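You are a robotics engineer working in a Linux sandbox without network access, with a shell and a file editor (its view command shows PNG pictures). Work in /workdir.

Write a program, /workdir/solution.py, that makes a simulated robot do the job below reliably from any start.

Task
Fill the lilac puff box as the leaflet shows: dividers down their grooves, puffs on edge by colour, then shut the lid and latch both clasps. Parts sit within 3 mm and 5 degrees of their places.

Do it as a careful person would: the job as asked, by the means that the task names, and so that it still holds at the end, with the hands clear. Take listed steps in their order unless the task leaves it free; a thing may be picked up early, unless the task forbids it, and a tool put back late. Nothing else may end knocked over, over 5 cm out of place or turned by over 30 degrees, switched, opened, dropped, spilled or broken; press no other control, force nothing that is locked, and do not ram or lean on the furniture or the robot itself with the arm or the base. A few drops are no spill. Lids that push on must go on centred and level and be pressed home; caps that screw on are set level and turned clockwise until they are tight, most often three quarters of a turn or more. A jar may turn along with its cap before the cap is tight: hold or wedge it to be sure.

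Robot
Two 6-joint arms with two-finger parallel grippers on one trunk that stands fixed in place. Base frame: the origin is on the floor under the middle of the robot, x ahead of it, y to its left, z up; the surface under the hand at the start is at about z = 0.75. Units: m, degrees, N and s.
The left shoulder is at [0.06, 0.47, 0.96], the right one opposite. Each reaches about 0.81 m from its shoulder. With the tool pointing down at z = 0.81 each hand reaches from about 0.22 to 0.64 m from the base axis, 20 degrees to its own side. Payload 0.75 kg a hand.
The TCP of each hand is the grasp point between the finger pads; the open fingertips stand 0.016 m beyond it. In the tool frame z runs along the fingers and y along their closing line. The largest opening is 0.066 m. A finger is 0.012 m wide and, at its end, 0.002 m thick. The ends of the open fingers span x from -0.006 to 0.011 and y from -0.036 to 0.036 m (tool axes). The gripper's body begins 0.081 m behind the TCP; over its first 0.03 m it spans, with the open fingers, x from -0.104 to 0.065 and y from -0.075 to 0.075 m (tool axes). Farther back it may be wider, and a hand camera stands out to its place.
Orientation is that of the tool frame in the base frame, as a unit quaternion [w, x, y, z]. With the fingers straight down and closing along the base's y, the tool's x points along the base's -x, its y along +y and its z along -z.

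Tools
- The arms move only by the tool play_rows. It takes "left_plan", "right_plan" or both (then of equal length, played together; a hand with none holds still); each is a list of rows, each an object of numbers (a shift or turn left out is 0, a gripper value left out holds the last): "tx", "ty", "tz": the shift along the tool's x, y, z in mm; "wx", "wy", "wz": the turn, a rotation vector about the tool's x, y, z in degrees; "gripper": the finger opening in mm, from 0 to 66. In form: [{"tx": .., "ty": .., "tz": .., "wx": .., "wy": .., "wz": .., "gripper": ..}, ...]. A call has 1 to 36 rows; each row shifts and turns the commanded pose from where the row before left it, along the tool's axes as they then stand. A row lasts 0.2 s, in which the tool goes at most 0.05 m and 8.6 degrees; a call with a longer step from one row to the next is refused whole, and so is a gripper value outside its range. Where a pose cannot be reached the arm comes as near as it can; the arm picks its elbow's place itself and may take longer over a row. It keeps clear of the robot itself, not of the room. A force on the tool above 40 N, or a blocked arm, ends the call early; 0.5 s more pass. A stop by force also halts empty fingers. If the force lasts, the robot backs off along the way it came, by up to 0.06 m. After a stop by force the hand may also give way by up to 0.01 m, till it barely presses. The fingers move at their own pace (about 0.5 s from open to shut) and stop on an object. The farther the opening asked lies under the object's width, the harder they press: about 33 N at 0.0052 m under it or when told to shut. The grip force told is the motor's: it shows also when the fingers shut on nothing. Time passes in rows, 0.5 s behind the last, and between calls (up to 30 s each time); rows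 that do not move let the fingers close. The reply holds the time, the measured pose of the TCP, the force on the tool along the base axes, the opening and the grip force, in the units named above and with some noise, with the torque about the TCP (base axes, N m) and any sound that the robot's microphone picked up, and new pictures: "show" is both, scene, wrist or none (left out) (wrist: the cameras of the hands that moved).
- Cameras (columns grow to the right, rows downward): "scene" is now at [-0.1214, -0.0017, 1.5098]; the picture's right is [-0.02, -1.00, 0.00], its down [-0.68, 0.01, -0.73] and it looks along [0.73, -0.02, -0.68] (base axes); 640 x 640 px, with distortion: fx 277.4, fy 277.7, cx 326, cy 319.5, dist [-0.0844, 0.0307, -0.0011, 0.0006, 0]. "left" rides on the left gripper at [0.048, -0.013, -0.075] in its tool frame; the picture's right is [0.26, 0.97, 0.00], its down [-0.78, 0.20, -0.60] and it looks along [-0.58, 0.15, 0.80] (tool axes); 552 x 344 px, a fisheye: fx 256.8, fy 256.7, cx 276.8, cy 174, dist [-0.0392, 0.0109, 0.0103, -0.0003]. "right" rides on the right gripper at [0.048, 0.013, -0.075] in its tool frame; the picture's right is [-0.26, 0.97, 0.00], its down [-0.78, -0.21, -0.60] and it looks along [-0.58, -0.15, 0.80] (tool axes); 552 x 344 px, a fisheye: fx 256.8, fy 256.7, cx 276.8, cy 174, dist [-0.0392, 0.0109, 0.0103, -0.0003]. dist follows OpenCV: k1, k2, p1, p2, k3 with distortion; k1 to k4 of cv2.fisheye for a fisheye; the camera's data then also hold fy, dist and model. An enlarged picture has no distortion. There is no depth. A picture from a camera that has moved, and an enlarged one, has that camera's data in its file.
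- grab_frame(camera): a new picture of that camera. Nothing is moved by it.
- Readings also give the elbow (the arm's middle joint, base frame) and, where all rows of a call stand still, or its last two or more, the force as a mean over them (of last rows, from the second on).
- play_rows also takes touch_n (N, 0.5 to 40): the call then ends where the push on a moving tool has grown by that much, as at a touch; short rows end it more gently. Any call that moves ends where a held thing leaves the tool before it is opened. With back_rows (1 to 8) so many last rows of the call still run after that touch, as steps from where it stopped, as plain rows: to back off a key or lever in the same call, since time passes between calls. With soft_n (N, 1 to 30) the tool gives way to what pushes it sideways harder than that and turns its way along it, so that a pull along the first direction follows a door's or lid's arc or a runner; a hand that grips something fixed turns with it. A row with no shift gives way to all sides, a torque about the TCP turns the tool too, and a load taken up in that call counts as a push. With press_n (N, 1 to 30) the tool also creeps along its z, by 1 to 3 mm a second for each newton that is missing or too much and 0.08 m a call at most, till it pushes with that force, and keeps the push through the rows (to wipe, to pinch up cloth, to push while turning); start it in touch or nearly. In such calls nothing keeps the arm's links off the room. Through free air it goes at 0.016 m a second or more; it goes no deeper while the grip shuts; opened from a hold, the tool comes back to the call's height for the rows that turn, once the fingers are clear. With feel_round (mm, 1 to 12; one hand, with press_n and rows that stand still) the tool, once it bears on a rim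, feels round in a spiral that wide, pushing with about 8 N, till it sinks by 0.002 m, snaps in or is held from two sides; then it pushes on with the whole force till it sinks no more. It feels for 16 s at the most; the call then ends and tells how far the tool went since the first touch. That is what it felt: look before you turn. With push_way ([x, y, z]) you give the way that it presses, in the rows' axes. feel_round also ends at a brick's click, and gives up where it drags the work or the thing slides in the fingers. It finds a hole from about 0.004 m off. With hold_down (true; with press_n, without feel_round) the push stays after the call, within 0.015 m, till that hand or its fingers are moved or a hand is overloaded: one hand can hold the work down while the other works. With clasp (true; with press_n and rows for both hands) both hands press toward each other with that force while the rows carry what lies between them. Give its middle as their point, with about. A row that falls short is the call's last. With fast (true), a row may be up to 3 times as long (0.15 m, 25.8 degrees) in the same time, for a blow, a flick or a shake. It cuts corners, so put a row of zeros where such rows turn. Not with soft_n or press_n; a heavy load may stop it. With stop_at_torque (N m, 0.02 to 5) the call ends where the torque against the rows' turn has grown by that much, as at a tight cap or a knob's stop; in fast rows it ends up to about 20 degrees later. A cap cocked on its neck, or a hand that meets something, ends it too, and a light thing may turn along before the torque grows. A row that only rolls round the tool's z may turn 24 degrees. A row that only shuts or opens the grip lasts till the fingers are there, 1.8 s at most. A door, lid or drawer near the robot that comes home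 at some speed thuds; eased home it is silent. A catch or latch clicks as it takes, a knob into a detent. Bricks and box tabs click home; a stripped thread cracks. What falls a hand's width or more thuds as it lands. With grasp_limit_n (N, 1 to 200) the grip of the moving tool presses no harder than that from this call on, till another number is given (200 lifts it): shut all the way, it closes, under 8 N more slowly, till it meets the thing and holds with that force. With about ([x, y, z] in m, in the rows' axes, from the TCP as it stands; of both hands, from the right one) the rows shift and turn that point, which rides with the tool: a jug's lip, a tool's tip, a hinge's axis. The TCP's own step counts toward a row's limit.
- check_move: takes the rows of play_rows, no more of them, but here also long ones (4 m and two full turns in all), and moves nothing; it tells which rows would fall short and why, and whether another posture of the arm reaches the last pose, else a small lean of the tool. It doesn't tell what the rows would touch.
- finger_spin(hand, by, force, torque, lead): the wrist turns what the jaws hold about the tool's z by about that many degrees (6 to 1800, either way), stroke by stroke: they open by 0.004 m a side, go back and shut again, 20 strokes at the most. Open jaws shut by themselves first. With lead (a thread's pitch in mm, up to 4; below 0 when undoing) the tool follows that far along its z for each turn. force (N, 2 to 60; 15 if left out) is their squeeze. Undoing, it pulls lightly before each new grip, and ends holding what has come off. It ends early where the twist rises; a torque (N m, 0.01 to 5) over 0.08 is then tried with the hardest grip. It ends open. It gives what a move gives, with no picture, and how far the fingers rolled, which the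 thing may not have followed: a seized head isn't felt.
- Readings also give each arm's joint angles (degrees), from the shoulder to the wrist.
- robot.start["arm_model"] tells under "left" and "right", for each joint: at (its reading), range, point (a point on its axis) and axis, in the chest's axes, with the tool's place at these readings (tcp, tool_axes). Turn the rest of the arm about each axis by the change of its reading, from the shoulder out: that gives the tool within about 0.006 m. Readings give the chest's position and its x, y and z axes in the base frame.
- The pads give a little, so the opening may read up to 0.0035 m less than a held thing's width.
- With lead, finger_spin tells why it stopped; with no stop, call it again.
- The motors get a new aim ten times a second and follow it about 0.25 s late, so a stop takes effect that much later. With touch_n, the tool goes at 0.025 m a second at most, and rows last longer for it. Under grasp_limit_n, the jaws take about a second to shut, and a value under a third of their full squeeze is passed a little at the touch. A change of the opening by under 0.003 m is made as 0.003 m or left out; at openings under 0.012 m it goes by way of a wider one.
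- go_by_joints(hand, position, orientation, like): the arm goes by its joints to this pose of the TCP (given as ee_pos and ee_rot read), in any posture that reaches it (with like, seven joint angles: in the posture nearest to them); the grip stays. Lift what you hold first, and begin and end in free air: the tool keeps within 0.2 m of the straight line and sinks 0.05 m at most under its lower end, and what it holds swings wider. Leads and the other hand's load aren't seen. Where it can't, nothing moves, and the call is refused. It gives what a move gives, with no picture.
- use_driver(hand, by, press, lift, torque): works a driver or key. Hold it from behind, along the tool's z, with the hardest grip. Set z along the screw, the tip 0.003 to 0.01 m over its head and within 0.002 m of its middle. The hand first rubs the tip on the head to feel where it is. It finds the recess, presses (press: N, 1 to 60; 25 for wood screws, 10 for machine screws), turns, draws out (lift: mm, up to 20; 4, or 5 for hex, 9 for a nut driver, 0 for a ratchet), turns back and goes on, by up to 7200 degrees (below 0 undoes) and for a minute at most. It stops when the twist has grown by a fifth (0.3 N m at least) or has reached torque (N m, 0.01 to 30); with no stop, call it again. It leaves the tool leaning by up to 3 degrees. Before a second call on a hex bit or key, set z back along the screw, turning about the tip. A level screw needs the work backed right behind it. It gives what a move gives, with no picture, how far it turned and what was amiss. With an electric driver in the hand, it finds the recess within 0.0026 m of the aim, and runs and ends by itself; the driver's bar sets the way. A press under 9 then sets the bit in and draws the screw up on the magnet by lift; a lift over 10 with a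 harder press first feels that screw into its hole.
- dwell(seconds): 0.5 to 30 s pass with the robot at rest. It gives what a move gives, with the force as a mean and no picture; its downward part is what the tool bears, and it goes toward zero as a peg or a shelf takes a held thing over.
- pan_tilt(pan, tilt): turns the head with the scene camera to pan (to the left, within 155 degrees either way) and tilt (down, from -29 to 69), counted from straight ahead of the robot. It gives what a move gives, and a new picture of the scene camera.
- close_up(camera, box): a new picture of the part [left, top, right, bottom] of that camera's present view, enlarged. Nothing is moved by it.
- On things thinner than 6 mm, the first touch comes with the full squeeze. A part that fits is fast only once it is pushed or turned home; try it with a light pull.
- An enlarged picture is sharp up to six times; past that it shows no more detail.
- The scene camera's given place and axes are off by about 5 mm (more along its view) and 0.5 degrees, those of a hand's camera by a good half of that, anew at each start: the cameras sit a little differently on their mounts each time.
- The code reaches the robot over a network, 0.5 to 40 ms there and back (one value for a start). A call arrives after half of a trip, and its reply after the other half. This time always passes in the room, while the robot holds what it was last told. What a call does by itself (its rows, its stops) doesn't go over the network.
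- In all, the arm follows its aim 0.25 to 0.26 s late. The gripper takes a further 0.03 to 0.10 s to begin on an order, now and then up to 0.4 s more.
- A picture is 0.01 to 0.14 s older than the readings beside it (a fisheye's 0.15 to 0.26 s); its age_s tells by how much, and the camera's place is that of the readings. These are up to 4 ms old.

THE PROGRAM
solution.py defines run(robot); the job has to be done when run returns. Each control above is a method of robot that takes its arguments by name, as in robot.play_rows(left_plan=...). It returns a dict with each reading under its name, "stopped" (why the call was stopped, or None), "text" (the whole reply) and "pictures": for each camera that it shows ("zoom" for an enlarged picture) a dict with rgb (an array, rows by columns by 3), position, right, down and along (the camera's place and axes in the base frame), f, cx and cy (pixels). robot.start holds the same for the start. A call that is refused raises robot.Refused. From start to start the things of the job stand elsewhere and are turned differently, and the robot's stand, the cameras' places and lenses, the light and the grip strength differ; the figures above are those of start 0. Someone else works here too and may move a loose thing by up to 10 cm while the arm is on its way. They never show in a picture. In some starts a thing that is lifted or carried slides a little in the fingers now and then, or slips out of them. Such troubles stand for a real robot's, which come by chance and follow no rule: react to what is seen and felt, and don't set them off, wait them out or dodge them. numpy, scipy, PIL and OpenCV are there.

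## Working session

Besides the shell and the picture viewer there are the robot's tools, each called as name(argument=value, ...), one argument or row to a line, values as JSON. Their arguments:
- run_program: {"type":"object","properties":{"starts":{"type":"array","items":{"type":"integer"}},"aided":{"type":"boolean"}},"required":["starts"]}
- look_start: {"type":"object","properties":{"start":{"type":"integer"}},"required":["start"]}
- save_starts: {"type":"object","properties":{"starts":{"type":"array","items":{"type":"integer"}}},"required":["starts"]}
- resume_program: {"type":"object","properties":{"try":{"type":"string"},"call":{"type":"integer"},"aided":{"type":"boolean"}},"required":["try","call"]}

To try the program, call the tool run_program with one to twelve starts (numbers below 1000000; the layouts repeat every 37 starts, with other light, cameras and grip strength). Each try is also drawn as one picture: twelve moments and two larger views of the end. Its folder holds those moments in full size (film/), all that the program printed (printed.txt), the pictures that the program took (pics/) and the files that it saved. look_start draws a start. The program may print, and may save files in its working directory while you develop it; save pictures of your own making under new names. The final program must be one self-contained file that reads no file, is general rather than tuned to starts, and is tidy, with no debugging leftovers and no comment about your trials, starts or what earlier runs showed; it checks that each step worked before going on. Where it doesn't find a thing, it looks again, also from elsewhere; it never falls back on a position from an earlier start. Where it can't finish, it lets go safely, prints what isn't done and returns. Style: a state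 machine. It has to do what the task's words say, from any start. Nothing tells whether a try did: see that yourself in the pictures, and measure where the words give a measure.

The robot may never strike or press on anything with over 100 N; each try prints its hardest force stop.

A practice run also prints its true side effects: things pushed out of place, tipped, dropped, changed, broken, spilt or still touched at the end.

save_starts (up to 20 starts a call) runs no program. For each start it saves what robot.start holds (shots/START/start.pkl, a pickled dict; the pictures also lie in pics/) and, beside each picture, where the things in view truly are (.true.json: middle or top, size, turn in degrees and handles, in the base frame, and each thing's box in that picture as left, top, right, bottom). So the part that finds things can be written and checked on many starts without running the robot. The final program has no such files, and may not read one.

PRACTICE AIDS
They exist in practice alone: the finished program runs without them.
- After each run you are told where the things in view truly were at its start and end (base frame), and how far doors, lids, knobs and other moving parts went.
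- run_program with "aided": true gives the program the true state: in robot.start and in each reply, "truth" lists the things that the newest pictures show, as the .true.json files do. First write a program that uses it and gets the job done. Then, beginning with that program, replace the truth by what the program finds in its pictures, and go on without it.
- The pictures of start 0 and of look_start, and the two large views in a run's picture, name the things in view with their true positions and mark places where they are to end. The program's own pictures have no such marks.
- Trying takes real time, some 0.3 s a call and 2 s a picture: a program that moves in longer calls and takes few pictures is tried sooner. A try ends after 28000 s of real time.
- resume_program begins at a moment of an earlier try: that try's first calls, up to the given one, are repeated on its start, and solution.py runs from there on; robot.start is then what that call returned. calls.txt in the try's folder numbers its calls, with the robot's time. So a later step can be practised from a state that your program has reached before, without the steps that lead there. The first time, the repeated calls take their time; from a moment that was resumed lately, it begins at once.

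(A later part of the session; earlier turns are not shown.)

```bash
cd /workdir && cat src/track.py src/things.py
```

```text
# ---------------------------------------------------------------- fitting line models to pictures

RANDOM = np.random.default_rng(0)


def sample(image, uv, border=np.nan):
    uv = np.asarray(uv, np.float32)
    flat = uv.reshape(uv.shape[0], -1, 2)
    out = cv2.remap(image, flat[..., 0], flat[..., 1], cv2.INTER_LINEAR,
                    borderMode=cv2.BORDER_CONSTANT, borderValue=(border,) * 4)
    return out.reshape(uv.shape[:-1] + image.shape[2:])


def line_points(a, b, spacing):
    """Points along a straight piece, each with the piece's direction."""
    a, b = np.asarray(a, float), np.asarray(b, float)
    n = max(1, int(round(np.linalg.norm(b - a) / spacing)))
    s = (np.arange(n)[:, None] + 0.5) / n
    return np.hstack([a + s * (b - a), np.tile(unit(b - a), (n, 1))])


def profiles(view, image, points, tangents, reach, step=0.5, along=2.0):
    """Picture values across model lines (camera frame): pixels, normals, offsets, values."""
    uv = view.pixels(points)
    t = unit(view.pixels(points + 1e-4 * tangents) - uv + 1e-9)
    n = np.column_stack([-t[:, 1], t[:, 0]])
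    offsets = np.arange(-reach, reach + step / 2, step)
    grid = uv[:, None] + offsets[None, :, None] * n[:, None]
    values = np.mean([sample(image, grid + s * along * t[:, None]) for s in (-1, -0.5, 0, 0.5, 1)], 0)
    return uv, n, offsets, values


def window_mean(values, offsets, low, high):
    """Means of each profile over [offset + low, offset + high]; low and high are per profile."""
    step = offsets[1] - offsets[0]
    bad = np.isnan(values)
    stack = np.dstack([np.cumsum(np.where(bad, 0, values), 1), np.cumsum(bad, 1)]).astype(np.float32)
    rows = np.arange(len(values))[:, None] + np.zeros(len(offsets))

    def at(d):
        return sample(stack, np.dstack([np.arange(len(offsets)) - 0.5 + d[:, None] / step, rows]))

    total = at(high) - at(low)
    return np.where(total[..., 1] < 0.01, total[..., 0] * step / (high - low)[:, None], np.nan)


def find_ridges(view, image, T, lines, width, reach, faint):
    """How well a bright line shows at each distance from the model's lines."""
    points, tangents = apply(T, lines[:, :3]), lines[:, 3:6] @ T[:3, :3].T
    w = np.clip(width * view.f[0] / np.maximum(points[:, 2], 0.02), 1.5, 30)
    side = np.maximum(w / 2, 1.5)
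    uv, n, offsets, values = profiles(view, image, points, tangents, np.ceil(reach + w.max() + 3))
    middle = window_mean(values, offsets, -w / 2, w / 2)
    before = window_mean(values, offsets, -w / 2 - side, -w / 2)
    after = window_mean(values, offsets, w / 2, w / 2 + side)
    score = np.sqrt(np.clip(middle - before, 0, None) * np.clip(middle - after, 0, None))
    return evidence(lines, uv, n, score[:, np.abs(offsets) <= reach] / faint)


def find_steps(view, image, T, lines, reach, faint):
    """How much the value rises toward the side that columns 6 to 8 name; of colours, how much they differ."""
    points, tangents = apply(T, lines[:, :3]), lines[:, 3:6] @ T[:3, :3].T
    uv, n, offsets, values = profiles(view, image, points, tangents, np.ceil(reach + 5))
    w = np.full(len(points), 2.0)
    rises = [window_mean(v, offsets, 0 * w, w) - window_mean(v, offsets, -w, 0 * w)
             for v in np.atleast_3d(values).transpose(2, 0, 1)]
    if image.ndim == 3:
        score = np.linalg.norm(rises, axis=0)
    else:
        inward = view.pixels(points + 1e-4 * lines[:, 6:9] @ T[:3, :3].T) - uv
        score = rises[0] * np.sign(np.sum(inward * n, 1))[:, None]
    return evidence(lines, uv, n, score[:, np.abs(offsets) <= reach] / faint)


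def evidence(lines, uv, n, score):
    """A row for each model point in view: the point, its pixel, its normal, then scores by half pixels."""
    rows = np.column_stack([lines[:, :3], uv, n, np.clip(np.nan_to_num(score), 0, None)])
    return rows[np.isfinite(score[:, score.shape[1] // 2])]


def best_peaks(rows):
    """A row for each model point: the point, the pixel of its best peak, the normal, a weight."""
    score = rows[:, 7:]
    offsets = (np.arange(score.shape[1]) - score.shape[1] // 2) / 2
    inner = score[:, 1:-1]
    peak = (inner >= score[:, :-2]) & (inner > score[:, 2:])
    k = np.argmax(peak * inner * (1 - 0.3 * (offsets[1:-1] / offsets[-1]) ** 2), 1) + 1
    i = np.arange(len(score))
    a, b, c = score[i, k - 1], score[i, k], score[i, k + 1]
    found = peak[i, k - 1] & (b > 1)
    place = found * (offsets[k] + 0.25 * (a - c) / np.minimum(a - 2 * b + c, -1e-9))
    return np.column_stack([rows[:, :3], rows[:, 3:5] + place[:, None] * rows[:, 5:7], rows[:, 5:7],
                            found * np.clip(b / 4, 0, 1)])


def misses(view, T, found):
    return np.sum((view.pixels(apply(T, found[:, :3])) - found[:, 3:5]) * found[:, 5:7], 1)


def slopes(function, x):
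    value = function(x)
    return value, np.stack([(function(x + 1e-6 * e) - value) / 1e-6 for e in np.eye(len(x))], -1)


def draw_steps(J, sigma, spread, count):
    """Random steps, the first of them zero, that move a model's pixels by about spread."""
    cover = np.linalg.inv(J.T @ J * (3 / len(J) / spread ** 2) + np.diag(1 / sigma ** 2))
    steps = RANDOM.normal(size=(count, len(sigma))) @ np.linalg.cholesky(cover).T
    steps[0] = 0
    return steps


class Fit:
    """Fits numbers x, known to within sigma, so that a model at place(x) meets its edges in a view."""

    def __init__(self, view, edges, place, sigma, reach, start=None):
        self.view, self.edges, self.place, self.sigma = view, edges, place, sigma
        self.x = np.zeros(len(sigma)) if start is None else start
        while reach > 4:
            self.scan(reach)
            reach = np.ceil(reach / 2.5)
        for reach in (4, 3, 2.5):
            self.refine(reach)
        self.T = place(self.x)
        self.met = (np.abs(misses(view, self.T, self.found)) < 1.0) & (self.found[:, 7] > 0)
        self.count = int(self.met.sum())
        self.share = self.count / max(len(self.found), 1)

    def scan(self, reach):
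        """Draws ever closer rounds of trials that gather the most edge strength."""
        rows = self.edges(self.view, self.place(self.x), reach)
        if len(rows) < 6:
            return
        J = slopes(lambda x: misses(self.view, self.place(x), rows), self.x)[1]
        strength = np.clip(rows[:, 7:] / 4, 0, 1).astype(np.float32)
        middle, step = strength.shape[1] // 2, np.zeros(len(self.x))
        for spread in reach * np.array([0.5, 0.5, 0.3, 0.2, 0.1, 0.05]):
            scores = cv2.GaussianBlur(strength, (0, 0), 0.5 + spread / 3, sigmaY=1e-3)
            scores[:, [0, -1]] = 0
            trials = step + draw_steps(J, self.sigma, spread, 1500)
            at = np.clip(np.rint(2 * trials @ J.T).astype(int) + middle, 0, 2 * middle)
            gathered = scores[np.arange(len(J)), at].sum(1)
            step = trials[np.argmax(gathered - 0.3 * np.sum(((self.x + trials) / self.sigma) ** 2, 1))]
        self.x = self.x + step

    def refine(self, reach):
        self.found = found = best_peaks(self.edges(self.view, self.place(self.x), reach))
        prior = 1 / (2 * self.sigma) ** 2
        for _ in range(3):
            r, J = slopes(lambda x: misses(self.view, self.place(x), found), self.x)
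            w = found[:, 7] / (1 + (r / (reach / 2.5)) ** 2) ** 2
            self.cover = np.linalg.inv(J.T @ (J * w[:, None]) + np.diag(prior))
            self.x = self.x - self.cover @ (J.T @ (w * r) + prior * self.x)

    def doubt(self, function):
        """The largest standard error of a point that depends on the fitted numbers."""
        J = slopes(function, self.x)[1]
        return float(np.sqrt(np.linalg.eigvalsh(J @ self.cover @ J.T).max()))


def search(view, thing, place, sigma, count):
    """Draws trials of numbers x for the best cover of a thing's colour patch: x and a score up to 1."""
    colouring = np.nan_to_num(thing.colouring(view) - 0.5).astype(np.float32)
    x = np.zeros(len(sigma))
    for spread in (60, 30, 15, 8, 4):
        points, signs = thing.patch(inv(place(x))[:3, 3])
        uv, J = slopes(lambda x: view.pixels(apply(place(x), points)), x)
        near = np.all(np.abs(uv - [view.w / 2, view.h / 2]) < 0.6 * view.w, 1) & (apply(place(x), points)[:, 2] > 0.03)
        if near.sum() < 10:
            return x, 0.0
        steps = draw_steps(J[near].reshape(-1, len(x)), sigma, spread, count)
        blurred = cv2.GaussianBlur(colouring, (0, 0), 1 + spread / 15)
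        scores = sample(blurred, uv[near] + np.tensordot(steps, J[near], (1, 2)), 0.0) @ signs[near]
        x = x + steps[np.argmax(scores - 0.001 * np.sum(((x + steps) / sigma) ** 2, 1))]
    return x, scores.max()

# ---------------------------------------------------------------- the things, in their own frames

TABLE = 0.75
GROOVES = [0.088, 0.044, 0.0, -0.044, -0.088]
SEAT_HEIGHT = 0.031
RIM_HEIGHT = 0.058
CLASPS = [0.075, -0.075]
PUFF_RADIUS = 0.027
PUFF_TINTS = {'brown': (0.40, -0.21), 'purple': (0.28, 0.64), 'pink': (0.73, 0.23),
              'yellow': (0.20, -1.27), 'green': (-0.60, -0.44), 'blue': (-0.50, 0.30)}
RIBBON_WIDTH = 26
FACET = 22.5
LEAFLET_ORDER = ['brown', 'purple', 'pink', 'yellow', 'green', 'blue']
PLACES = [(colour, 0.11 - 0.044 * k + side) for k, colour in enumerate(LEAFLET_ORDER) for side in (0.0088, -0.0088)]
HINGE = shift(0.053, 0, 0.0582)


def edge_points(a, b, inward, spacing):
    side = line_points(a, b, spacing)
    return np.hstack([side, np.tile(inward, (len(side), 1))])


def frame_lines(half_x, half_y, z, gap, spacing):
    """The four straight sides of a level rectangle, with inward directions."""
    sides = [((s * half_x, gap - half_y, z), (s * half_x, half_y - gap, z), (-s, 0, 0)) for s in (-1, 1)]
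    sides += [((gap - half_x, s * half_y, z), (half_x - gap, s * half_y, z), (0, -s, 0)) for s in (-1, 1)]
    return np.vstack([edge_points(*side, spacing) for side in sides])


def moved_lines(T, lines):
    return np.hstack([apply(T, lines[:, :3])] + [lines[:, k:k + 3] @ T[:3, :3].T for k in range(3, lines.shape[1], 3)])


def lid_pose(angle):
    return HINGE @ turn('y', angle) @ inv(HINGE)


def stepped_outline(eye, steps):
    """The outline of a stack of slabs; steps are (half x, half y, z) of their edges."""
    lines = []
    for axis, s in ((0, -1), (0, 1), (1, -1), (1, 1)):
        step = max(steps, key=lambda e: (e[axis] - s * eye[axis]) / (eye[2] - e[2]))
        a, b, inward = np.array(step, float), np.array(step, float), np.zeros(3)
        a[axis] = b[axis] = s * step[axis]
        b[1 - axis] -= 0.004
        a[1 - axis] = -b[1 - axis]
        inward[axis] = -s
        lines.append(edge_points(a, b, inward, 0.006))
    return np.vstack(lines)


def hull_lines(eye, corners, spacing):
    """The outline of a convex body as the eye sees it, with inward directions."""
    rays = unit(corners - eye)
    axes = np.linalg.svd(rays.mean(0)[None])[2]
    seen = rays @ axes[1:].T / np.maximum(rays @ unit(rays.mean(0)), 0.05)[:, None]
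    hull = corners[cv2.convexHull(seen.astype(np.float32), returnPoints=False)[:, 0]]
    lines = np.vstack([line_points(a, b, spacing) for a, b in zip(hull, np.roll(hull, -1, 0))])
    return np.hstack([lines, unit(corners.mean(0) - lines[:, :3])])


def corners_of(xs, ys, zs):
    return np.array([(x, y, z) for x in xs for y in ys for z in zs], float)


def band_lines(eye, centre, count=48):
    """The part of a puff's dark band that faces the eye; the puff's axis is y."""
    a = np.linspace(0, 2 * np.pi, count, endpoint=False)
    out = np.column_stack([np.cos(a), 0 * a, np.sin(a)])
    points = centre + PUFF_RADIUS * out
    lines = np.hstack([points, np.column_stack([-np.sin(a), 0 * a, np.cos(a)])])
    return lines[np.sum(unit(eye - points) * out, 1) > 0.4]


PUFF_SHAPE = (0.0222, 0.0045, 0.008)


def puff_outline(eye, count=56):
    """Points, directions and inward normals of a puff's outline as the eye sees it."""
    flat, round_, half = PUFF_SHAPE
    sight = unit(-eye)
    u = unit(np.cross(sight, [1e-3, 1, 0]))
    a = np.linspace(0, 2 * np.pi, 720, endpoint=False)[:, None]
    across = np.cos(a) * u + np.sin(a) * np.cross(sight, u)
    n = across
    for _ in range(4):
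        stretched = n * [round_, half, round_]
        points = flat * unit(n * [1, 0, 1] + 1e-9) + unit(stretched) * [round_, half, round_]
        size = np.sum(points * across, 1) / (np.linalg.norm(eye) + points @ sight)
        n = unit(across - size[:, None] * sight)
    seen = (points - eye) / ((points - eye) @ sight)[:, None]
    run = np.r_[0, np.cumsum(np.linalg.norm(np.diff(seen, axis=0), axis=1))]
    run = run / run[-1] + 1.5 * a[:, 0] / (2 * np.pi)
    at = np.linspace(0, run[-1], count, endpoint=False)
    points, n = (np.column_stack([np.interp(at, run, c) for c in v.T]) for v in (points, n))
    return np.hstack([points, unit(np.cross(n, points - eye)), -n])


def form(part, x):
    """A part's small move by six numbers, and the change of its thickness by a seventh."""
    return from_vec(x) @ np.diag([1, part.squash + x[6], 1, 1])


class Divider:
    """A plate that the hand's camera sees almost edge on: its first picture, taken at a known depth, tells how
    it lies between the pads, and later ones how it has slid in their plane."""
    name = 'divider'
    thinnest, thickest, squash = 0.0005, 0.004, 0.95
    play = np.r_[0.002, 0.0005, 0.00002, np.radians([0.7, 0.7, 0.5]), 0.15]
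    later_play = np.r_[0.002, 0.00002, 0.002, np.radians([0.02, 2, 0.02]), 0.1]
    half = np.array([0.0465, 0.00115, 0.027])

    def edges(self, view, T, reach):
        eye, (x, y, z) = inv(T)[:3, 3], self.half
        s = np.sign(eye[1])
        sides = [((0.005 - x, d, z), (x - 0.005, d, z), 0.003) for d in (-y, y)]
        sides += [((0.002 - x, s * y, -z), (x - 0.002, s * y, -z), 0.003)]
        for end in (-x, x):
            sides.append(((end, s * y, 0.002 - z), (end, s * y, z - 0.005), 0.002))
            if eye[0] / end > 1.1:
                sides.append(((end, -s * y, 0.002 - z), (end, -s * y, z - 0.005), 0.002))
                sides.append(((end, -y / 3, -z), (end, y / 3, -z), 0.0002))
        lines = np.vstack([line_points(*side) for side in sides])
        return find_steps(view, np.dstack([3 * view.tint, view.shade]), T, lines, reach, 0.04)


class Puff:
    """A foam disc whose axis is y; a grip makes it thinner."""
    thinnest, thickest = 0.005, 0.018
    play = later_play = np.r_[0.002, 0.0007, 0.002, np.radians([1.5, 0.01, 1.5]), 0.1]

    def __init__(self, colour):
        self.colour, self.name, self.squash = colour, colour + ' puff', 0.97

    def likeness(self, view):
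        want = np.float32(PUFF_TINTS[self.colour])
        size = np.linalg.norm(want)
        along, across = view.hue @ want / size, view.hue @ (want[::-1] * np.float32([1, -1])) / size
        return (np.minimum(along, size) - np.minimum(np.abs(across), 0.5)) / size

    def colouring(self, view):
        return np.clip(self.likeness(view), 0, 1)

    def patch(self, eye):
        return patch_of(puff_outline(eye), 0.0015)

    def edges(self, view, T, reach):
        eye = np.linalg.inv(T)[:3, 3]
        outline = find_steps(view, self.likeness(view), T, puff_outline(eye), reach, 0.05)
        band = find_ridges(view, -view.logs.max(2), T, band_lines(eye, np.zeros(3), 72), 0.002, reach, 0.08)
        return np.vstack([outline, band])

    def ribbon(self, view, T):
        """The angle about the axis at which the ribbon breaks the dark band, or None."""
        eye = inv(T)[:3, 3]
        angles = np.degrees(np.arctan2(eye[0], eye[2])) + np.arange(-52, 45, 0.5)
        a, y = np.radians(angles), np.array([[-0.55], [-0.4], [0.4], [0.55], [-0.1], [0.0], [0.1]])
        r = PUFF_SHAPE[0] + PUFF_SHAPE[1] * np.sqrt(1 - y * y)
        rim = np.dstack([r * np.sin(a), PUFF_SHAPE[2] * self.squash * y + 0 * a, r * np.cos(a)])
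        strip = sample(view.logs.max(2), view.pixels(apply(T, rim)))
        plain = np.nan_to_num(0.5 - np.clip((strip[:4].mean(0) - strip[4:].mean(0)) / 0.45, 0, 1))
        scores = np.convolve(plain, np.ones(2 * RIBBON_WIDTH + 1))
        return angles[0] + (scores.argmax() - RIBBON_WIDTH) / 2 if scores.max() > 3 else None


def patch_of(outline, margin):
    """Points just inside and just outside an outline, with their signs."""
    points = [outline[::3, :3] + d * margin * outline[::3, 6:9] for d in (1, 3, -1, -3)]
    return np.vstack(points), np.repeat([1, 1, -1, -1], len(points[0])) / (2 * len(points[0]))


def finger_lines(eye, opening):
    """The outline of both fingertips in the tool frame, with inward directions."""
    lines = []
    for s in (-1, 1):
        y = s * (opening / 2 - 0.00013)
        near, far = np.array([0.0088, y + s * 0.0017, 0.0164]), np.array([-0.0012, y, 0.0164])
        pieces = [(near, near + 0.026 * np.array([0.189, s * 0.459, -1]), (-1, 0, 0))]
        if s * (y - eye[1]) > 0.004:
            pieces += [(far, far + 0.026 * np.array([-0.354, s * 0.097, -1]), (0, s, 0)),
                       (far + [0.001, 0, 0], far + [0.009, 0, 0], (0, s, 0))]
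        lines += [edge_points(a, b, inward, np.linalg.norm(b - a) / 12)[1:] for a, b, inward in pieces]
    return np.vstack(lines)


class Box:
    name = 'box'
    turns = range(-75, 76, 15)

    def __init__(self):
        self.pose = self.home = None
        self.lid, self.dividers, self.puffs, self.latched = 180.0, set(), {}, set()
        rim, lid_rim = frame_lines(0.0489, 0.13315, 0.0565, 0.007, 0.004), frame_lines(0.0489, 0.1332, 0.06015, 0.007, 0.007)
        self.rim, self.lid_rim = (lines[self.plain(lines)] for lines in (rim, lid_rim))
        self.ribs = np.vstack([line_points((x, y + d, 0.005), (x, y + d, 0.045), 0.007)
                               for x in (-0.0446, 0.0446) for y in GROOVES for d in (-0.003, 0.003)])

    @staticmethod
    def plain(lines):
        """Which points of a rim are clear of the catches and the hinges."""
        x, y = lines[:, 0], np.abs(lines[:, 1])
        catch = (x < -0.048) & (np.abs(y - 0.075) < 0.016)
        hinge = (x > 0.048) & ((y < 0.012) | (np.abs(y - 0.096) < 0.012))
        return ~catch & ~hinge

    def colouring(self, view):
        return np.clip(view.lilac / 0.09, 0, 1) * (np.abs(view.tint[..., 0] - 0.05) < 0.15)

    def patch(self, eye):
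        body = stepped_outline(eye, [(0.05, 0.134, 0.0), (0.05, 0.134, 0.058)])
        if self.lid > 150:
            lid = stepped_outline(eye - [0.106, 0, 0], [(0.05, 0.134, 0.047), (0.05, 0.134, 0.058)])
            body = np.vstack([body[body[:, 6] >= 0], moved_lines(shift(0.106), lid[lid[:, 6] <= 0])])
        return patch_of(body, 0.006)

    def edges(self, view, T, reach):
        return (self.open_edges if self.lid else self.shut_edges)(view, T, reach)

    def divider_offset(self, view, camera, k):
        """How far from its seat a divider's top edge shows to a camera that stands beside it, or None."""
        T = inv(camera) @ self.pose
        eye = inv(T)[:3, 3]
        y = GROOVES[k] + np.sign(GROOVES[k] - eye[1]) * Divider.half[1]
        top = edge_points((-0.04, y, RIM_HEIGHT), (0.04, y, RIM_HEIGHT), (0, eye[1] - y, 0), 0.003)
        reach = np.ceil(0.0045 * view.f[0] / np.linalg.norm(top[:, :3].mean(0) - eye))
        found = best_peaks(find_steps(view, -view.lilac, T, top, reach, 0.02))
        rays = view.rays(found[found[:, 7] > 0, 3:5]) @ T[:3, :3]
        offsets = eye[1] + rays[:, 1] * (RIM_HEIGHT - eye[2]) / rays[:, 2] - y
        return float(np.percentile(np.abs(offsets), 60)) if len(offsets) >= 8 else None

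    def clasp_front(self, view, camera, y):
        """How far out from the box's middle a yellow clasp stands, or None if none shows."""
        C = inv(self.pose) @ camera
        rays = view.rays(np.argwhere((view.hue[..., 1] < -0.5) & (view.grey > 0.2))[:, ::-1]) @ C[:3, :3].T
        points = C[:3, 3] + rays * (0.046 - C[2, 3]) / rays[:, 2:]
        out = -points[(np.abs(points[:, 1] - y) < 0.009) & (np.abs(points[:, 0] + 0.075) < 0.025), 0]
        return float(np.percentile(out, 99)) if len(out) > 100 else None

    def shut_edges(self, view, T, reach):
        corners = np.vstack([corners_of((-x, x), (-y, y), (z,)) for x, y, z in (
            (0.0506, 0.131, 0), (0.048, 0.1338, 0), (0.0502, 0.1325, 0.0715), (0.0475, 0.1353, 0.0715))])
        bead = edge_points((-0.0472, -0.12, 0.0694), (-0.0472, 0.12, 0.0694), (-1, 0, 0), 0.005)
        plain = np.where(view.hue[..., 1] < -0.5, np.float32('nan'), view.shade)
        return np.vstack([find_steps(view, view.plastic, T, hull_lines(inv(T)[:3, 3], corners, 0.005), reach, 0.02),
                          find_steps(view, plain, T, bead, reach, 0.04), *self.divider_tops(view, T, reach)])

    def divider_tops(self, view, T, reach):
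        tops = [line_points((-0.036, GROOVES[k], RIM_HEIGHT), (0.036, GROOVES[k], RIM_HEIGHT), 0.012) for k in self.dividers]
        return [find_ridges(view, view.shade, T, np.vstack(tops), 0.0023, reach, 0.06)] if tops else []

    def open_edges(self, view, T, reach):
        eye = inv(T)[:3, 3]
        outside = np.sum((eye - self.rim[:, :3]) * -self.rim[:, 6:9], 1)
        grazing = np.abs(outside) < 0.25 * (eye[2] - 0.0565)
        lines = np.vstack([self.rim[~grazing], moved_lines(lid_pose(self.lid), self.lid_rim)])
        found = [find_ridges(view, view.plastic, T, lines, 0.0035, reach, 0.015)]
        if grazing.any():
            clean = self.rim[grazing]
            clean[:, 6:9] *= np.where(outside[grazing] > 0, -1, 1)[:, None]
            clean[:, :3] -= 0.00183 * clean[:, 6:9]
            found.append(find_steps(view, view.plastic, T, clean, reach, 0.012))
        sight = np.abs(eye - self.ribs[:, :3])
        ribs = self.ribs[(sight[:, 1] < 0.7 * sight[:, 0]) & (sight[:, 0] > 0.3 * sight[:, 2])]
        if len(ribs) and view.f[0] / np.linalg.norm(eye) > 1200:
            found.append(find_ridges(view, view.plastic, T, ribs, 0.0018, reach, 0.012))
        return np.vstack(found + self.divider_tops(view, T, reach))


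class Stand:
    """A stepped wooden plate with slots."""
    turns = range(-75, 91, 15)

    def __init__(self):
        self.pose, self.full = None, set(range(len(self.slots)))

    def colouring(self, view):
        strength = np.linalg.norm(view.tint, axis=2)
        return np.clip(np.maximum(view.wood / 0.25, strength / 0.2 - 1.5), 0, 1)

    def patch(self, eye):
        return patch_of(stepped_outline(eye, self.steps), 0.005)

    def edges(self, view, T, reach):
        plate = find_steps(view, view.wood, T, stepped_outline(inv(T)[:3, 3], self.steps), reach, 0.05)
        return np.vstack([plate, self.contents(view, T, reach)]) if self.full else plate


class Rack(Stand):
    name = 'rack'
    steps = [(0.0695, 0.1093, 0.0), (0.0695, 0.1093, 0.008), (0.0595, 0.098, 0.02)]
    slots = [np.array([0.0, y, 0.035]) for y in (0.076, 0.038, 0.0, -0.038, -0.076)]

    def contents(self, view, T, reach):
        tops = [line_points(self.slots[k] + [-0.042, 0, 0.027], self.slots[k] + [0.042, 0, 0.027], 0.006)
                for k in self.full]
        return find_ridges(view, view.shade, T, np.vstack(tops), 0.002, reach, 0.06)


class Tray(Stand):
    name = 'tray'
    steps = [(0.1215, 0.1092, 0.0), (0.1215, 0.1092, 0.008), (0.1115, 0.099, 0.02)]
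    slots = [np.array([x, y, 0.035]) for x in (-0.08, 0.0, 0.08) for y in (0.078, 0.026, -0.026, -0.078)]
    colours = None

    def contents(self, view, T, reach):
        bands = np.vstack([band_lines(inv(T)[:3, 3], self.slots[k], 36) for k in self.full])
        return find_ridges(view, -view.shade, T, bands[bands[:, 2] > 0.025], 0.003, reach, 0.08)

    def sort_colours(self, view, camera):
        """Tells each slot's colour from a picture of the full tray, two puffs to a colour."""
        T = inv(camera) @ self.pose
        tints = []
        for slot in self.slots:
            band = band_lines(inv(T)[:3, 3], slot)[:, :3]
            rim = band[band[:, 2] > 0.035]
            uv = view.pixels(apply(T, np.vstack([rim + [0, d, 0] for d in (-0.004, 0.004)])))
            seen = sample(view.tint, uv[None])[0]
            seen = seen[np.isfinite(seen[:, 0])]
            tints.append(np.median(seen, 0) if len(seen) > 3 else (np.nan, np.nan))
        wanted = np.array([PUFF_TINTS[colour] for colour, _ in PLACES])
        cost = np.nan_to_num(np.linalg.norm(np.array(tints)[:, None] - wanted, axis=2), nan=0.5)
        self.colours = [PLACES[k][0] for k in linear_sum_assignment(cost)[1]]


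def planar(x):
    return flat_pose(x[0], x[1], 0, np.degrees(x[2]))


def find_on_table(view, thing, others):
    """The thing's pose on the table, away from others, from a picture of the head camera; or None."""
    xs, ys = np.arange(0.1, 0.8, 0.01), np.arange(-0.7, 0.7, 0.01)
    grid = np.dstack(np.meshgrid(xs, ys, indexing='ij') + (np.full((len(xs), len(ys)), TABLE + 0.02),))
    amount = cv2.GaussianBlur(np.nan_to_num(sample(thing.colouring(view), view.project(grid))), (0, 0), 5)
    for other in others:
        amount[np.linalg.norm(grid - other.pose[:3, 3], axis=2) < 0.15] = 0
    if thing.pose is not None:
        amount[np.linalg.norm(grid - thing.pose[:3, 3], axis=2) > 0.18] = 0
    trials = []
    for _ in range(3 if thing.pose is None else 1):
        centre = grid[np.unravel_index(amount.argmax(), amount.shape)]
        amount[np.linalg.norm(grid - centre, axis=2) < 0.17] = 0
        for yaw in thing.turns:
            seed = flat_pose(centre[0], centre[1], TABLE, yaw)
            x, score = search(view, thing, lambda x: inv(view.T) @ seed @ planar(x), np.array([0.04, 0.03, 0.1]), 500)
            trials.append((score, seed @ planar(x)))
    best = None
    for score, seed in sorted(trials, key=lambda t: -t[0])[:4]:
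        fit = Fit(view, thing.edges, lambda x: inv(view.T) @ seed @ planar(x) @ shift(z=x[3]),
                  np.array([0.01, 0.01, 0.05, 0.002]), 8)
        if score > 0.45 and fit.share > 0.2 and (best is None or fit.count > best[0]):
            best = fit.count, seed @ planar(fit.x)
```

```bash
cd /workdir && cat src/arm.py
```

```text
# ---------------------------------------------------------------- one arm

STILL = {'tx': 0.0}


class Trouble(Exception):
    """A step did not work out; the text says what was seen."""


class Dropped(Trouble):
    """A part has left the fingers; place is where it was last held."""

    def __init__(self, part, place):
        super().__init__('the %s has left the fingers' % part.name)
        self.part, self.place = part, place


def quaternion_pose(position, q):
    return pose(Rot.from_quat([q[1], q[2], q[3], q[0]]).as_matrix(), position)


def row_of(move):
    values = np.r_[1000 * move[:3, 3], np.degrees(to_vec(move)[3:])]
    return dict(zip(('tx', 'ty', 'tz', 'wx', 'wy', 'wz'), map(float, values)))


def nominal_mount(name):
    s = SIDE[name]
    along = unit([-0.5768, 0.1527 * s, 0.8025])
    right = unit([0.2562 * s, 0.9666, 0.0])
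    right = unit(right - along * (right @ along))
    return pose(np.column_stack([right, np.cross(along, right), along]), [0.0483, -0.0128 * s, -0.0742])


def lead(q, sense):
    """How far the command has to lie ahead of joints that move in the given sense, for weight and friction."""
    load = 1.6 * (UPPER_ARM[0] * np.cos(q[1]) + UPPER_ARM[1] * np.sin(q[1])) + FOREARM * np.sin(q[1] + q[2]) - 0.4
    sag = np.array([0, -0.8 - 1.7 * load, -0.5, 0, -0.05, 0])
    return np.radians(sag + sense * np.array([0.25, 0.53 + load, 0.37, 0.11, 0.08, 0.24]))


def with_lead(goal, start):
    return goal + lead(goal, np.clip((goal - start) / np.radians(0.06), -1, 1))


class Arm:
    """Keeps the commanded joints and the calibration of one arm."""

    def __init__(self, robot, name):
        self.robot, self.name = robot, name
        self.mount = nominal_mount(name)
        self.base, self.offset, self.offsets, self.clicks = np.eye(4), np.zeros(6), {}, 0
        self.cast = self.part = self.held = None
        self.lens = View(robot.start['pictures'][name])
        self.read(robot.start)
        self.lose_track()

    def lose_track(self):
        self.command = self.q + lead(self.q, 0)
        self.unsure = np.full(6, np.radians(1.0) ** 2)

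    def keep_track(self, start, last):
        """Corrects the reckoned command by where the joints have come to rest; last began the move's final leg."""
        moved = self.q - last
        stuck = np.abs(moved) < np.radians(0.2)
        ahead = np.clip(self.command - self.q, lead(self.q, -1), lead(self.q, 1))
        ahead = np.where(stuck, ahead, lead(self.q, np.sign(moved)))
        self.unsure += np.radians(0.03) ** 2 + (0.004 * np.abs(self.q - start).max()) ** 2
        gain = self.unsure / (self.unsure + np.radians(np.where(stuck, 0.3, 0.17)) ** 2)
        self.command = self.command + gain * (self.q + ahead - self.command)
        self.unsure *= 1 - gain * ~stuck

    def read(self, reply):
        n = self.name
        self.reply = reply
        self.clicks += 'click' in str(reply.get('heard'))
        self.width = reply[n + '_gripper_width']
        self.force = np.array(reply.get(n + '_mean force', reply[n + '_force']), float)
        q = np.radians(np.array(reply[n + '_joint angles'], float)[[0, 1, 3, 4, 5, 6]])
        q[[0, 3, 5]] *= -SIDE[n]
        turned = quaternion_pose((0, 0, 0), reply[n + '_ee_rot'])

        def misfit(q):
            T = forward(n, q)
            elbow = shoulder(n) + rot('z', np.degrees(q[0])) @ rot('y', np.degrees(q[1])) @ [UPPER_ARM[0], 0, UPPER_ARM[1]]
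            return np.r_[T[:3, 3] - reply[n + '_ee_pos'], elbow - reply[n + '_elbow'], 0.05 * to_vec(inv(turned) @ T)[3:]]

        r, J = slopes(misfit, q)
        self.q = q - np.linalg.solve(J.T @ J + 0.06 ** 2 * np.eye(6), J.T @ r)

    @property
    def tool(self):
        """Where the tool truly is, as far as the pictures have shown."""
        return self.tool_at(self.q)

    def tool_at(self, q):
        return self.base @ forward(self.name, q + self.offset)

    def reach(self, T):
        return wrist_reach(self.name, inv(self.base) @ T)

    def strain(self, *poses):
        return max(strain_of(self.name, inv(self.base) @ T) for T in poses)

    def joints_for(self, T):
        q = inverse(self.name, inv(self.base) @ T)
        if self.reach(T) > 0.603 or np.any(q < JOINT_LOW) or np.any(q > JOINT_HIGH):
            raise Trouble('the %s arm cannot reach %s' % (self.name, T[:3, 3].round(3)))
        return q - self.offset

    def rows_to(self, joints, step, spin=6.0):
        """Rows that lead the command through the given joint angles."""
        rows, q0 = [], self.command
        for q1 in joints:
            n = 1
            while True:
                path = [forward(self.name, q0 + (q1 - q0) * k / n) for k in range(n + 1)]
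                moves = np.array([to_vec(inv(a) @ b) for a, b in zip(path, path[1:])])
                excess = max(np.linalg.norm(moves[:, :3], axis=1).max() / step,
                             np.degrees(np.linalg.norm(moves[:, 3:], axis=1).max()) / spin)
                if excess <= 1:
                    break
                n = max(n + 1, int(n * excess))
            rows += [row_of(from_vec(move)) for move in moves]
            q0 = q1
        return rows

    def send(self, rows, **options):
        """Plays rows; a stop or an emptied grip is a trouble."""
        self.read(self.robot.play_rows(**{self.name + '_plan': rows}, **options))
        stopped = self.reply['stopped']
        if stopped:
            self.wait(0.5)
            self.lose_track()
        self.check_hold()
        if stopped:
            raise Trouble('the %s arm was stopped: %s' % (self.name, stopped))

    def wait(self, seconds):
        self.read(self.robot.dwell(seconds=seconds))

    def check_hold(self):
        if self.part and self.width < self.part.thinnest:
            part, self.part = self.part, None
            raise Dropped(part, self.tool @ self.held)

    def play(self, path, step, spin):
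        """Leads the joints along a path that begins where they are."""
        commands = [with_lead(path[1], path[0]) - path[1] + path[0]] + [with_lead(b, a) for a, b in zip(path, path[1:])]
        rows = self.rows_to(commands, step, spin) + [STILL] * 2
        for k in range(0, len(rows), 36):
            self.send(rows[k:k + 36])
        self.command = commands[-1]
        self.keep_track(path[0], path[-2])

    def travel(self, *poses):
        """A quick move by the joints through free air, with its middle lifted where it would sag."""
        path = [self.q]
        for goal in map(self.joints_for, poses):
            first, middle, last = (self.tool_at(q) @ TIP for q in (path[-1], (path[-1] + goal) / 2, goal))
            sag = min(first[2, 3], last[2, 3]) - middle[2, 3]
            if sag > 0.005:
                with suppress(Trouble):
                    path.append(self.joints_for(shift(z=sag) @ middle @ inv(TIP)))
            path.append(goal)
        self.play(path, 0.04, 8.0)

    def glide(self, *goals, step=0.01):
        """A slow move in straight lines."""
        path, start = [self.q], self.tool
        for goal in goals:
            way = to_vec(inv(start) @ goal)
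            count = int(np.ceil(max(np.linalg.norm(way[:3]) / 0.025, np.linalg.norm(way[3:]) / 0.1, 1e-3)))
            path += [self.joints_for(start @ from_vec(way * k / count)) for k in range(1, count + 1)]
            start = goal
        self.play(path, step, 4.0)

    def rise(self, height):
        """Takes the fingertips straight up to a height over the table, drawing in where the reach ends."""
        goal = shift(z=TABLE + height - (self.tool @ TIP)[2, 3]) @ self.tool
        if goal[2, 3] > self.tool[2, 3] + 0.005:
            while self.reach(goal) > 0.597:
                goal = pose(p=0.002 * unit(shoulder(self.name) - goal[:3, 3])) @ goal
            self.glide(goal, step=0.02)

    def off_by(self, goal):
        """How far the fingertips, or the part that they hold, are from a goal; height counts less."""
        point = self.held if self.part else TIP
        way = ((self.tool @ point)[:3, 3] - (goal @ point)[:3, 3]) * [1, 1, 0.4]
        return float(np.hypot(np.linalg.norm(way), 0.03 * np.linalg.norm(to_vec(inv(self.tool) @ goal)[3:])))

    def settle(self, goal, within, tries=4):
        """Closes in on a goal; tells whether the hand got near enough."""
        for _ in range(tries):
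            if self.off_by(goal) < within:
                break
            self.glide(goal)
        return self.off_by(goal) < within

    def ease(self, *rows, **options):
        """Takes the strain off the joints, so that they stay at rest through the rows that follow."""
        eased = self.q + lead(self.q, 0)
        self.send(self.rows_to([eased], 0.04, 8.0) + list(rows), **options)
        self.command = eased

    def grip(self, opening, **options):
        self.ease({'gripper': 1000.0 * opening}, **options)

    def take(self, part, place):
        """Shuts the fingers on the faces of a part that stands at a place; tells whether they hold it."""
        self.grip(0.0, grasp_limit_n=200)
        if part.thinnest <= self.width <= part.thickest:
            held = inv(self.tool) @ place
            self.part = part
            self.held = pose(rot('y', np.degrees(np.arctan2(held[0, 2], held[2, 2]))), held[:3, 3] * [1, 0, 1])
            if isinstance(part, Puff):
                part.squash = self.width / (2 * PUFF_SHAPE[2])
        return self.part is not None

    def release(self, opening):
        self.part = None
        self.grip(opening)

    def picture(self, half=0.95, down=-0.55, right=0.0):
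        """An undistorted picture round a direction of the hand's camera."""
        ends = self.lens.pixels([[right - half, down, 1], [right + half, down, 1]])
        row = np.clip(ends[:, 1].mean(), 8, self.lens.h - 8)
        box = [max(ends[0, 0], 0), row - 6, min(ends[1, 0], self.lens.w), row + 6]
        reply = self.robot.close_up(camera=self.name, box=[int(round(v)) for v in box])
        return View(reply['pictures']['zoom'], self.cast)

    def calibrate(self, view):
        """Finds the camera's place on the hand from the fingertips' outline."""
        def edges(view, T, reach):
            return find_steps(view, -view.grey, T, finger_lines(inv(T)[:3, 3], self.width), reach, 0.08)

        nominal = nominal_mount(self.name)
        fit = Fit(view, edges, lambda x: inv(nominal @ from_vec(x)), np.repeat([0.003, 0.005], 3), 24)
        if fit.share > 0.7:
            self.mount = inv(fit.T)
        return fit.share > 0.7

    def head_for(self, thing):
        """Takes up the joint errors that were last seen at a thing."""
        self.offset = self.offsets.get(thing.name, self.offset)

    def locate(self, thing, view, wide=False):
        """Fits a thing on the table and this arm's joint errors to a picture; tells whether it fitted.
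        The errors turn the hand by some degrees, but hardly shift it: at first sight the base takes up that shift."""
        def base(x):
            return self.base if self.offsets else pose(p=(self.tool - self.tool_at(self.q + x[:6]))[:3, 3] * [1, 1, 0])

        def place(x):
            return inv(base(x) @ forward(self.name, self.q + self.offset + x[:6]) @ self.mount) @ thing.pose @ planar(x[6:])

        doubt = (0.15, 0.5) if thing.name in self.offsets else (0.3, 1.2) if self.offsets else (0.3, 3.0)
        sigma = np.r_[np.radians(np.repeat(doubt, 3)), (0.012, 0.012, 0.04) if wide else (0.003, 0.003, 0.01)]
        start = search(view, thing, place, sigma, 4000)[0] if wide else None
        fit = Fit(view, thing.edges, place, sigma, np.ceil((0.13 if wide else 0.08) * view.f[0]), start)
        if fit.share < (0.45 if wide else 0.38) or fit.count < (40 if wide else 20):
            return False
        if self.cast is None:
            self.cast = view.white
        self.base = base(fit.x)
        self.offset = self.offsets[thing.name] = self.offset + fit.x[:6]
        thing.pose = thing.pose @ planar(fit.x[6:])
        return True

    def inspect(self, view):
        """Fits the pose of the held part to a picture; tells whether it fitted."""
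        part = self.part
        pads = pose(p=inv(self.held)[:3, 3] * [1, 0, 1]) @ shift(z=-0.009)
        for scale, share in ((1, 0.6), (3.5, 0.66)):
            fit = Fit(view, part.edges, lambda x: inv(self.mount) @ self.held @ pads @ form(part, x) @ inv(pads),
                      part.play * scale, np.ceil(0.04 * scale * view.f[0]))
            if fit.share >= share and fit.count >= 15:
                self.held = self.held @ pads @ from_vec(fit.x) @ inv(pads)
                part.play = part.later_play
                return True
        return False

    def spot(self, part, guesses, view, sigma, wide=None):
        """The pose of a part that fits a picture best, sought near some guesses, or as wide round them; or None."""
        best, most = None, 0.45
        for guess in guesses:
            seen = inv(self.tool @ self.mount) @ guess
            if wide is not None:
                seen = seen @ from_vec(search(view, part, lambda x: seen @ from_vec(x), wide, 2000)[0])
            fit = Fit(view, part.edges, lambda x: seen @ form(part, x), sigma,
                      np.ceil(2.5 * sigma[:3].max() / max(seen[2, 3], 0.05) * view.f[0] + 3))
            if fit.share > most and fit.count >= 15:
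                best, most = self.tool @ self.mount @ seen @ from_vec(fit.x), fit.share
        return best
```

```bash
cd /workdir && sed -n 1,330p src/job.py
```

```text
# ---------------------------------------------------------------- the job

CRUISE = 0.125
TILTS = range(0, 45, 4)
DIVIDER_GRIP = 0.009
PUFF_GRIP = 0.018
TRAY_RIBBON = -95.0
MEETING_TILTS = (78, -25)
LOOSE = np.r_[0.003, 0.003, 0.002, np.radians([2, 0.01, 3]), 0.05]
SEATED = np.r_[0.004, 0.002, 0.0004, np.radians([2, 0.01, 2]), 0.05]
OFFERED = np.r_[0.014, 0.012, 0.008, np.radians([1.5, 0.01, 4])]
SEEN_NEARER = 0.0008
PUFF_TOLERANCE = 0.002
STRADDLE = 0.062


class Stuck(Exception):
    """A step has failed too often to go on."""


def raised(T, height):
    """A frame moved straight up or down to a height over the table."""
    return shift(z=TABLE + height - T[2, 3]) @ T


def pinch(P, tilt):
    """The tool pose that holds a puff at P by the top of its faces."""
    return hand_at(P @ shift(z=PUFF_GRIP), tilt)


def effort(arm, tilt, *frames, liked=5):
    """How awkward it is for an arm to work at and above frames with its wrist tilted toward the robot."""
    poses = [hand_at(raised(T, height), tilt) for T in frames for height in (0.04, CRUISE)]
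    return ((tilt - liked) / 8) ** 2 + 1000 * arm.strain(*poses)


def easiest(arms, *frames):
    """The arm and the tilt that serve some frames best."""
    return min(product(arms, TILTS), key=lambda way: effort(*way, *frames))


def straddle(B, k, arm, lean, x, z):
    """The tool pose with one fingertip at x and z before a clasp of a box at B, and the other over its lid."""
    side = SIDE[arm.name]
    return hand_at(B @ shift(x, CLASPS[k] + 0.003 * side, z) @ turn('y', -18) @ shift(STRADDLE / 2) @ turn('z', -90 * side), lean)


def latching(arms, B, k):
    """The least effort of latching a clasp of a box at B, with its arm and lean."""
    ways = [(lean / 10 + 1000 * arm.strain(straddle(B, k, arm, lean, -0.069, 0.116), straddle(B, k, arm, lean, -0.065, 0.047)),
             arm, lean) for arm in (arms if k == 0 else arms[::-1]) for lean in (10, 20, 30, 40)]
    return min(ways, key=lambda way: way[0])


def off_flat(ribbon):
    """The turn about its axis by which a puff misses standing on a flat of its rim."""
    return ribbon % FACET - FACET / 2


class Job:
    """The states are methods, each of which returns the next one."""

    def __init__(self, robot):
        self.robot = robot
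        self.arms = self.left, self.right = Arm(robot, 'left'), Arm(robot, 'right')
        self.box, self.rack, self.tray = Box(), Rack(), Tray()
        self.arm, self.goal = self.left, None
        self.strays = []
        self.attempts = Counter()

    def run(self):
        state = self.begin
        while state:
            try:
                state = state()
            except Stuck as stuck:
                print('Giving up:', stuck)
                state = self.finish
            except (Trouble, self.robot.Refused) as trouble:
                state = self.note(trouble)

    def note(self, trouble):
        print('Trouble:', trouble)
        if isinstance(trouble, Dropped):
            self.strays.append(trouble)
        self.attempts['trouble'] += 1
        if self.attempts['trouble'] > 14:
            return self.finish
        return self.choose if isinstance(trouble, Dropped) else self.survey

    def spend(self, step, limit):
        """Counts an attempt at a step."""
        self.attempts[step] += 1
        if self.attempts[step] > limit:
            raise Stuck('%s has failed %d times' % (step, limit))
        return self.attempts[step]

    # ------------------------------------------------------------ getting about and looking

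    def other(self, arm):
        return self.left if arm is self.right else self.right

    def park(self, arm, far=False):
        rest = shift(0.25, 0.55 * SIDE[arm.name], 1.02) if far else shift(0.3, 0.4 * SIDE[arm.name], 1.0)
        if arm.tool[1, 3] * SIDE[arm.name] < abs(rest[1, 3]) - 0.03 or arm.tool[2, 3] < 0.95:
            arm.rise(CRUISE)
            arm.travel(rest @ DOWN)

    def use(self, arm):
        """Makes an arm the working one and takes the other out of its way."""
        self.arm = arm
        self.park(self.other(arm))
        return arm

    def look(self, thing, half=0.95, needed=True):
        """Updates where a thing and the held part are; returns the picture."""
        view = self.arm.picture(half)
        if not self.arm.locate(thing, view) and needed:
            raise Trouble('the %s is not where it was' % thing.name)
        if self.arm.part:
            self.arm.inspect(view)
        return view

    def approach(self, thing, goal):
        """Brings the hand over a thing, to the tool pose goal(), and looks."""
        arm = self.arm
        arm.rise(CRUISE)
        arm.head_for(thing)
        if thing.name in arm.offsets:
            arm.travel(goal())
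            with suppress(Trouble):
                return self.look(thing)
        self.overlook(thing)
        arm.travel(goal())
        return self.look(thing)

    def overlook(self, thing):
        """Finds a thing afresh from high above it."""
        arm, above = self.arm, thing.pose @ shift(z=0.22)
        inward = unit((shoulder(arm.name) - above[:3, 3]) * [1, 1, 0])
        poses = [hand_at(pose(p=d * inward) @ above, tilt) for d in np.arange(0, 0.2, 0.01) for tilt in (10, 0)]
        arm.rise(CRUISE)
        arm.travel(min(poses, key=lambda T: arm.strain(T)))
        view = arm.picture(1.0, -0.3)
        if not arm.locate(thing, view, wide=True):
            raise Trouble('the %s does not show from above' % thing.name)
        if thing is self.tray and not thing.colours:
            thing.sort_colours(view, arm.tool @ arm.mount)

    # ------------------------------------------------------------ states: beginning, choosing and ending

    def begin(self):
        for arm in self.arms:
            if not arm.calibrate(arm.lens):
                arm.calibrate(View(self.robot.grab_frame(camera=arm.name)['pictures'][arm.name]))
        return self.survey

    def survey(self):
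        """Finds the things on the table with the head camera; after a trouble, from another angle each time."""
        for arm in self.arms:
            self.park(arm, far=True)
        pan, tilt = [(0, 52), (8, 47), (-8, 56)][self.attempts['trouble'] % 3]
        scene = View(self.robot.pan_tilt(pan=pan, tilt=tilt)['pictures']['scene'])
        uv = np.clip(scene.project(corners_of((0.2, 0.75), (-0.55, 0.62), (0.78,))), 0, scene.w - 1)
        reply = self.robot.close_up(camera='scene', box=[int(k) for k in (*uv.min(0), *uv.max(0))])
        self.scene, things = View(reply['pictures']['zoom']), [self.tray, self.box, self.rack]
        for n, thing in enumerate(things):
            found = find_on_table(self.scene, thing, things[:n])
            if found is not None and (thing.pose is None or np.linalg.norm((found - thing.pose)[:2, 3]) > 0.02):
                thing.pose = thing.home = found
                for arm in self.arms:
                    arm.offsets.pop(thing.name, None)
            if thing.pose is None:
                raise Trouble('the %s does not show in the head camera' % thing.name)
        return self.choose

    def choose(self):
        """Picks the next step of the leaflet."""
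        box = self.box
        for arm in self.arms:
            if arm.part:
                self.arm = arm
                return self.seat_divider if isinstance(arm.part, Divider) else self.carry_puff
        if self.strays:
            return self.find_stray
        if len(box.dividers) < len(GROOVES):
            return self.fetch_divider
        if not box.puffs and not self.attempts['room']:
            return self.make_room
        if any(T is None for T in box.puffs.values()):
            return self.check_puffs
        if self.misplaced():
            return self.lift_misplaced
        if len(box.puffs) < len(PLACES):
            return self.fetch_puff
        if box.lid:
            return self.shut_lid
        return self.latch if len(box.latched) < len(CLASPS) else self.finish

    def finish(self):
        """Puts back what a hand still holds, takes the hands clear and tells what is left."""
        for arm in self.arms:
            with suppress(Trouble, self.robot.Refused):
                if arm.part:
                    self.put_back(self.use(arm))
            with suppress(Trouble, self.robot.Refused):
                self.park(arm)
        box = self.box
        seated = [T for T in box.puffs.values() if T is not None and np.linalg.norm(T[:2, 3]) < 0.003]
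        left = {'dividers to set in': len(GROOVES) - len(box.dividers), 'puffs to set in place': len(PLACES) - len(seated),
                'lid to shut': int(box.lid > 0), 'clasps to latch': len(CLASPS) - len(box.latched)}
        undone = ', '.join('%d %s' % (count, what) for what, count in left.items() if count)
        print('Not done: ' + undone if undone else 'Done: the box is filled, shut and latched.')

    def put_back(self, arm):
        """Lays the held part down on the arm's own stand."""
        stand = self.rack if arm is self.left else self.tray
        slot = max(set(range(len(stand.slots))) - stand.full, default=0)
        goal = stand.pose @ shift(*stand.slots[slot]) @ inv(arm.held)
        arm.rise(CRUISE)
        arm.head_for(stand)
        arm.travel(shift(z=0.08) @ goal)
        arm.glide(shift(z=0.015) @ goal)
        arm.release(arm.width + 0.012)

    # ------------------------------------------------------------ states: dividers

    def groove(self, k):
        return self.box.pose @ shift(0, GROOVES[k], SEAT_HEIGHT)

    def divider_grip(self, arm, source, k):
        """The least effort of moving a divider into a groove, with its tilt and how far off the middle it grips."""
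        return min((effort(arm, tilt, source @ shift(-back), self.groove(k) @ shift(-back), liked=12) + 250 * back, tilt, back)
                   for tilt in TILTS for back in (0, 0.015))

    def fetch_divider(self):
        """Fills the grooves from the right; one that the left arm can't reach well is served by way of a nearer one."""
        box, rack = self.box, self.rack
        k = max(set(range(len(GROOVES))) - box.dividers)
        if box.name not in self.left.offsets:
            self.use(self.left)
            self.overlook(box)
        slot = max(rack.full)

        def cost(j):
            onward = 1 + self.divider_grip(self.right, self.groove(j), k)[0] if j < k else 0
            return onward + (j not in box.dividers) * (1 + self.divider_grip(self.left, rack.pose @ shift(*rack.slots[slot]), j)[0])

        j = min(range(k, -1, -1), key=cost)
        if j in box.dividers:
            self.use(self.right)
            self.pull_divider(box, shift(0, GROOVES[j], SEAT_HEIGHT), k)
            box.dividers.discard(j)
        else:
            self.use(self.left)
            self.pull_divider(rack, shift(*rack.slots[slot]), j)
            rack.full.discard(slot)
        return self.seat_divider

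    def pull_divider(self, thing, slot, k):
        arm, self.goal = self.arm, k
        tilt, back = self.divider_grip(arm, thing.pose @ slot, k)[1:]

        def above(height):
            return hand_at(thing.pose @ slot @ shift(-back, 0, DIVIDER_GRIP + height), tilt)

        arm.grip(0.016)
        self.approach(thing, lambda: above(0.08))
        arm.glide(above(0.032), step=0.02)
        self.look(thing)
        arm.settle(above(0.032), 0.002)
        arm.glide(above(0.0))
        arm.settle(above(0.0), 0.0012)
        if not arm.take(Divider(), thing.pose @ slot):
            arm.grip(0.016)
            raise Trouble('the fingers shut on no divider in the %s' % thing.name)

    def seat_divider(self):
        """The near corner dips in first and draws the box along, so that the far one clears the far rim."""
        arm, box, k = self.use(self.arm), self.box, self.goal
        self.spend('setting in divider %d' % k, 8)

        def corner_at(x, z, dip=0):
            corner = box.pose @ shift(x, GROOVES[k], z) @ turn('y', -dip)
            return corner @ shift(Divider.half[0], 0, Divider.half[2]) @ inv(arm.held)

        self.approach(box, lambda: corner_at(-0.042, 0.082, 7))
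        arm.glide(corner_at(-0.0425, 0.063, 7))
        self.look(box, 0.7)
        arm.settle(corner_at(-0.0425, 0.063, 7), 0.0009)
        arm.glide(corner_at(-0.0448, 0.056, 7), corner_at(-0.048, 0.0505, 7), step=0.003)
        arm.settle(corner_at(-0.0482, 0.0505, 7), 0.0018, 2)
        log('    drawn', fmt(inv(corner_at(-0.0482, 0.0505, 7) @ arm.held) @ arm.tool @ arm.held))
        arm.glide(corner_at(-0.0485, 0.045, 2.5), step=0.003)
        self.look(box, 0.7, needed=False)
        ends = apply(inv(self.groove(k)) @ arm.tool @ arm.held, corners_of((-0.045, 0.045), (0,), (-Divider.half[2],)))
        log('    ends', ends.ravel() * 1000)
        if np.abs(ends[:, 1]).max() < 0.0033 and ends[:, 2].max() < 0.054 - SEAT_HEIGHT:
            arm.glide(corner_at(-0.0465, 0.035), corner_at(-0.0452, 0.008), step=0.008)
            log('    depth', fmt(inv(self.groove(k)) @ arm.tool @ arm.held))
            if (inv(self.groove(k)) @ arm.tool @ arm.held)[2, 3] < 0.014:
                arm.release(0.012)
                return self.check_divider
        arm.rise(CRUISE)
        return self.seat_divider

    def check_divider(self):
        arm, box, k = self.arm, self.box, self.goal
        box.dividers.add(k)
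        arm.rise(0.085)
        arm.glide(pose(p=0.06 * SIDE[arm.name] * box.pose[:3, 1]) @ arm.tool, step=0.02)
        offset = box.divider_offset(self.look(box), arm.tool @ arm.mount, k)
        log('    seated', k, offset)
        if offset is None or offset > 0.0034:
            box.dividers.discard(k)
            raise Dropped(Divider(), self.groove(k))
        return self.choose

    def make_room(self):
        """Slides the box a little by its middle divider, if its clasps lie too near the robot for a hand to get at."""
        box, k = self.box, len(GROOVES) // 2
        self.attempts['room'] += 1

        def cost(B):
            latches = [latching(self.arms, shift(-0.005) @ B, j)[0] for j in range(len(CLASPS))]
            return max(latches) + 6 * (B is not box.pose) + 50 * np.linalg.norm((B - box.pose)[:3, 3])

        goal = min([box.pose] + [shift(d) @ box.home for d in (0.02, 0.03, 0.04)], key=cost)
        if goal is box.pose:
```

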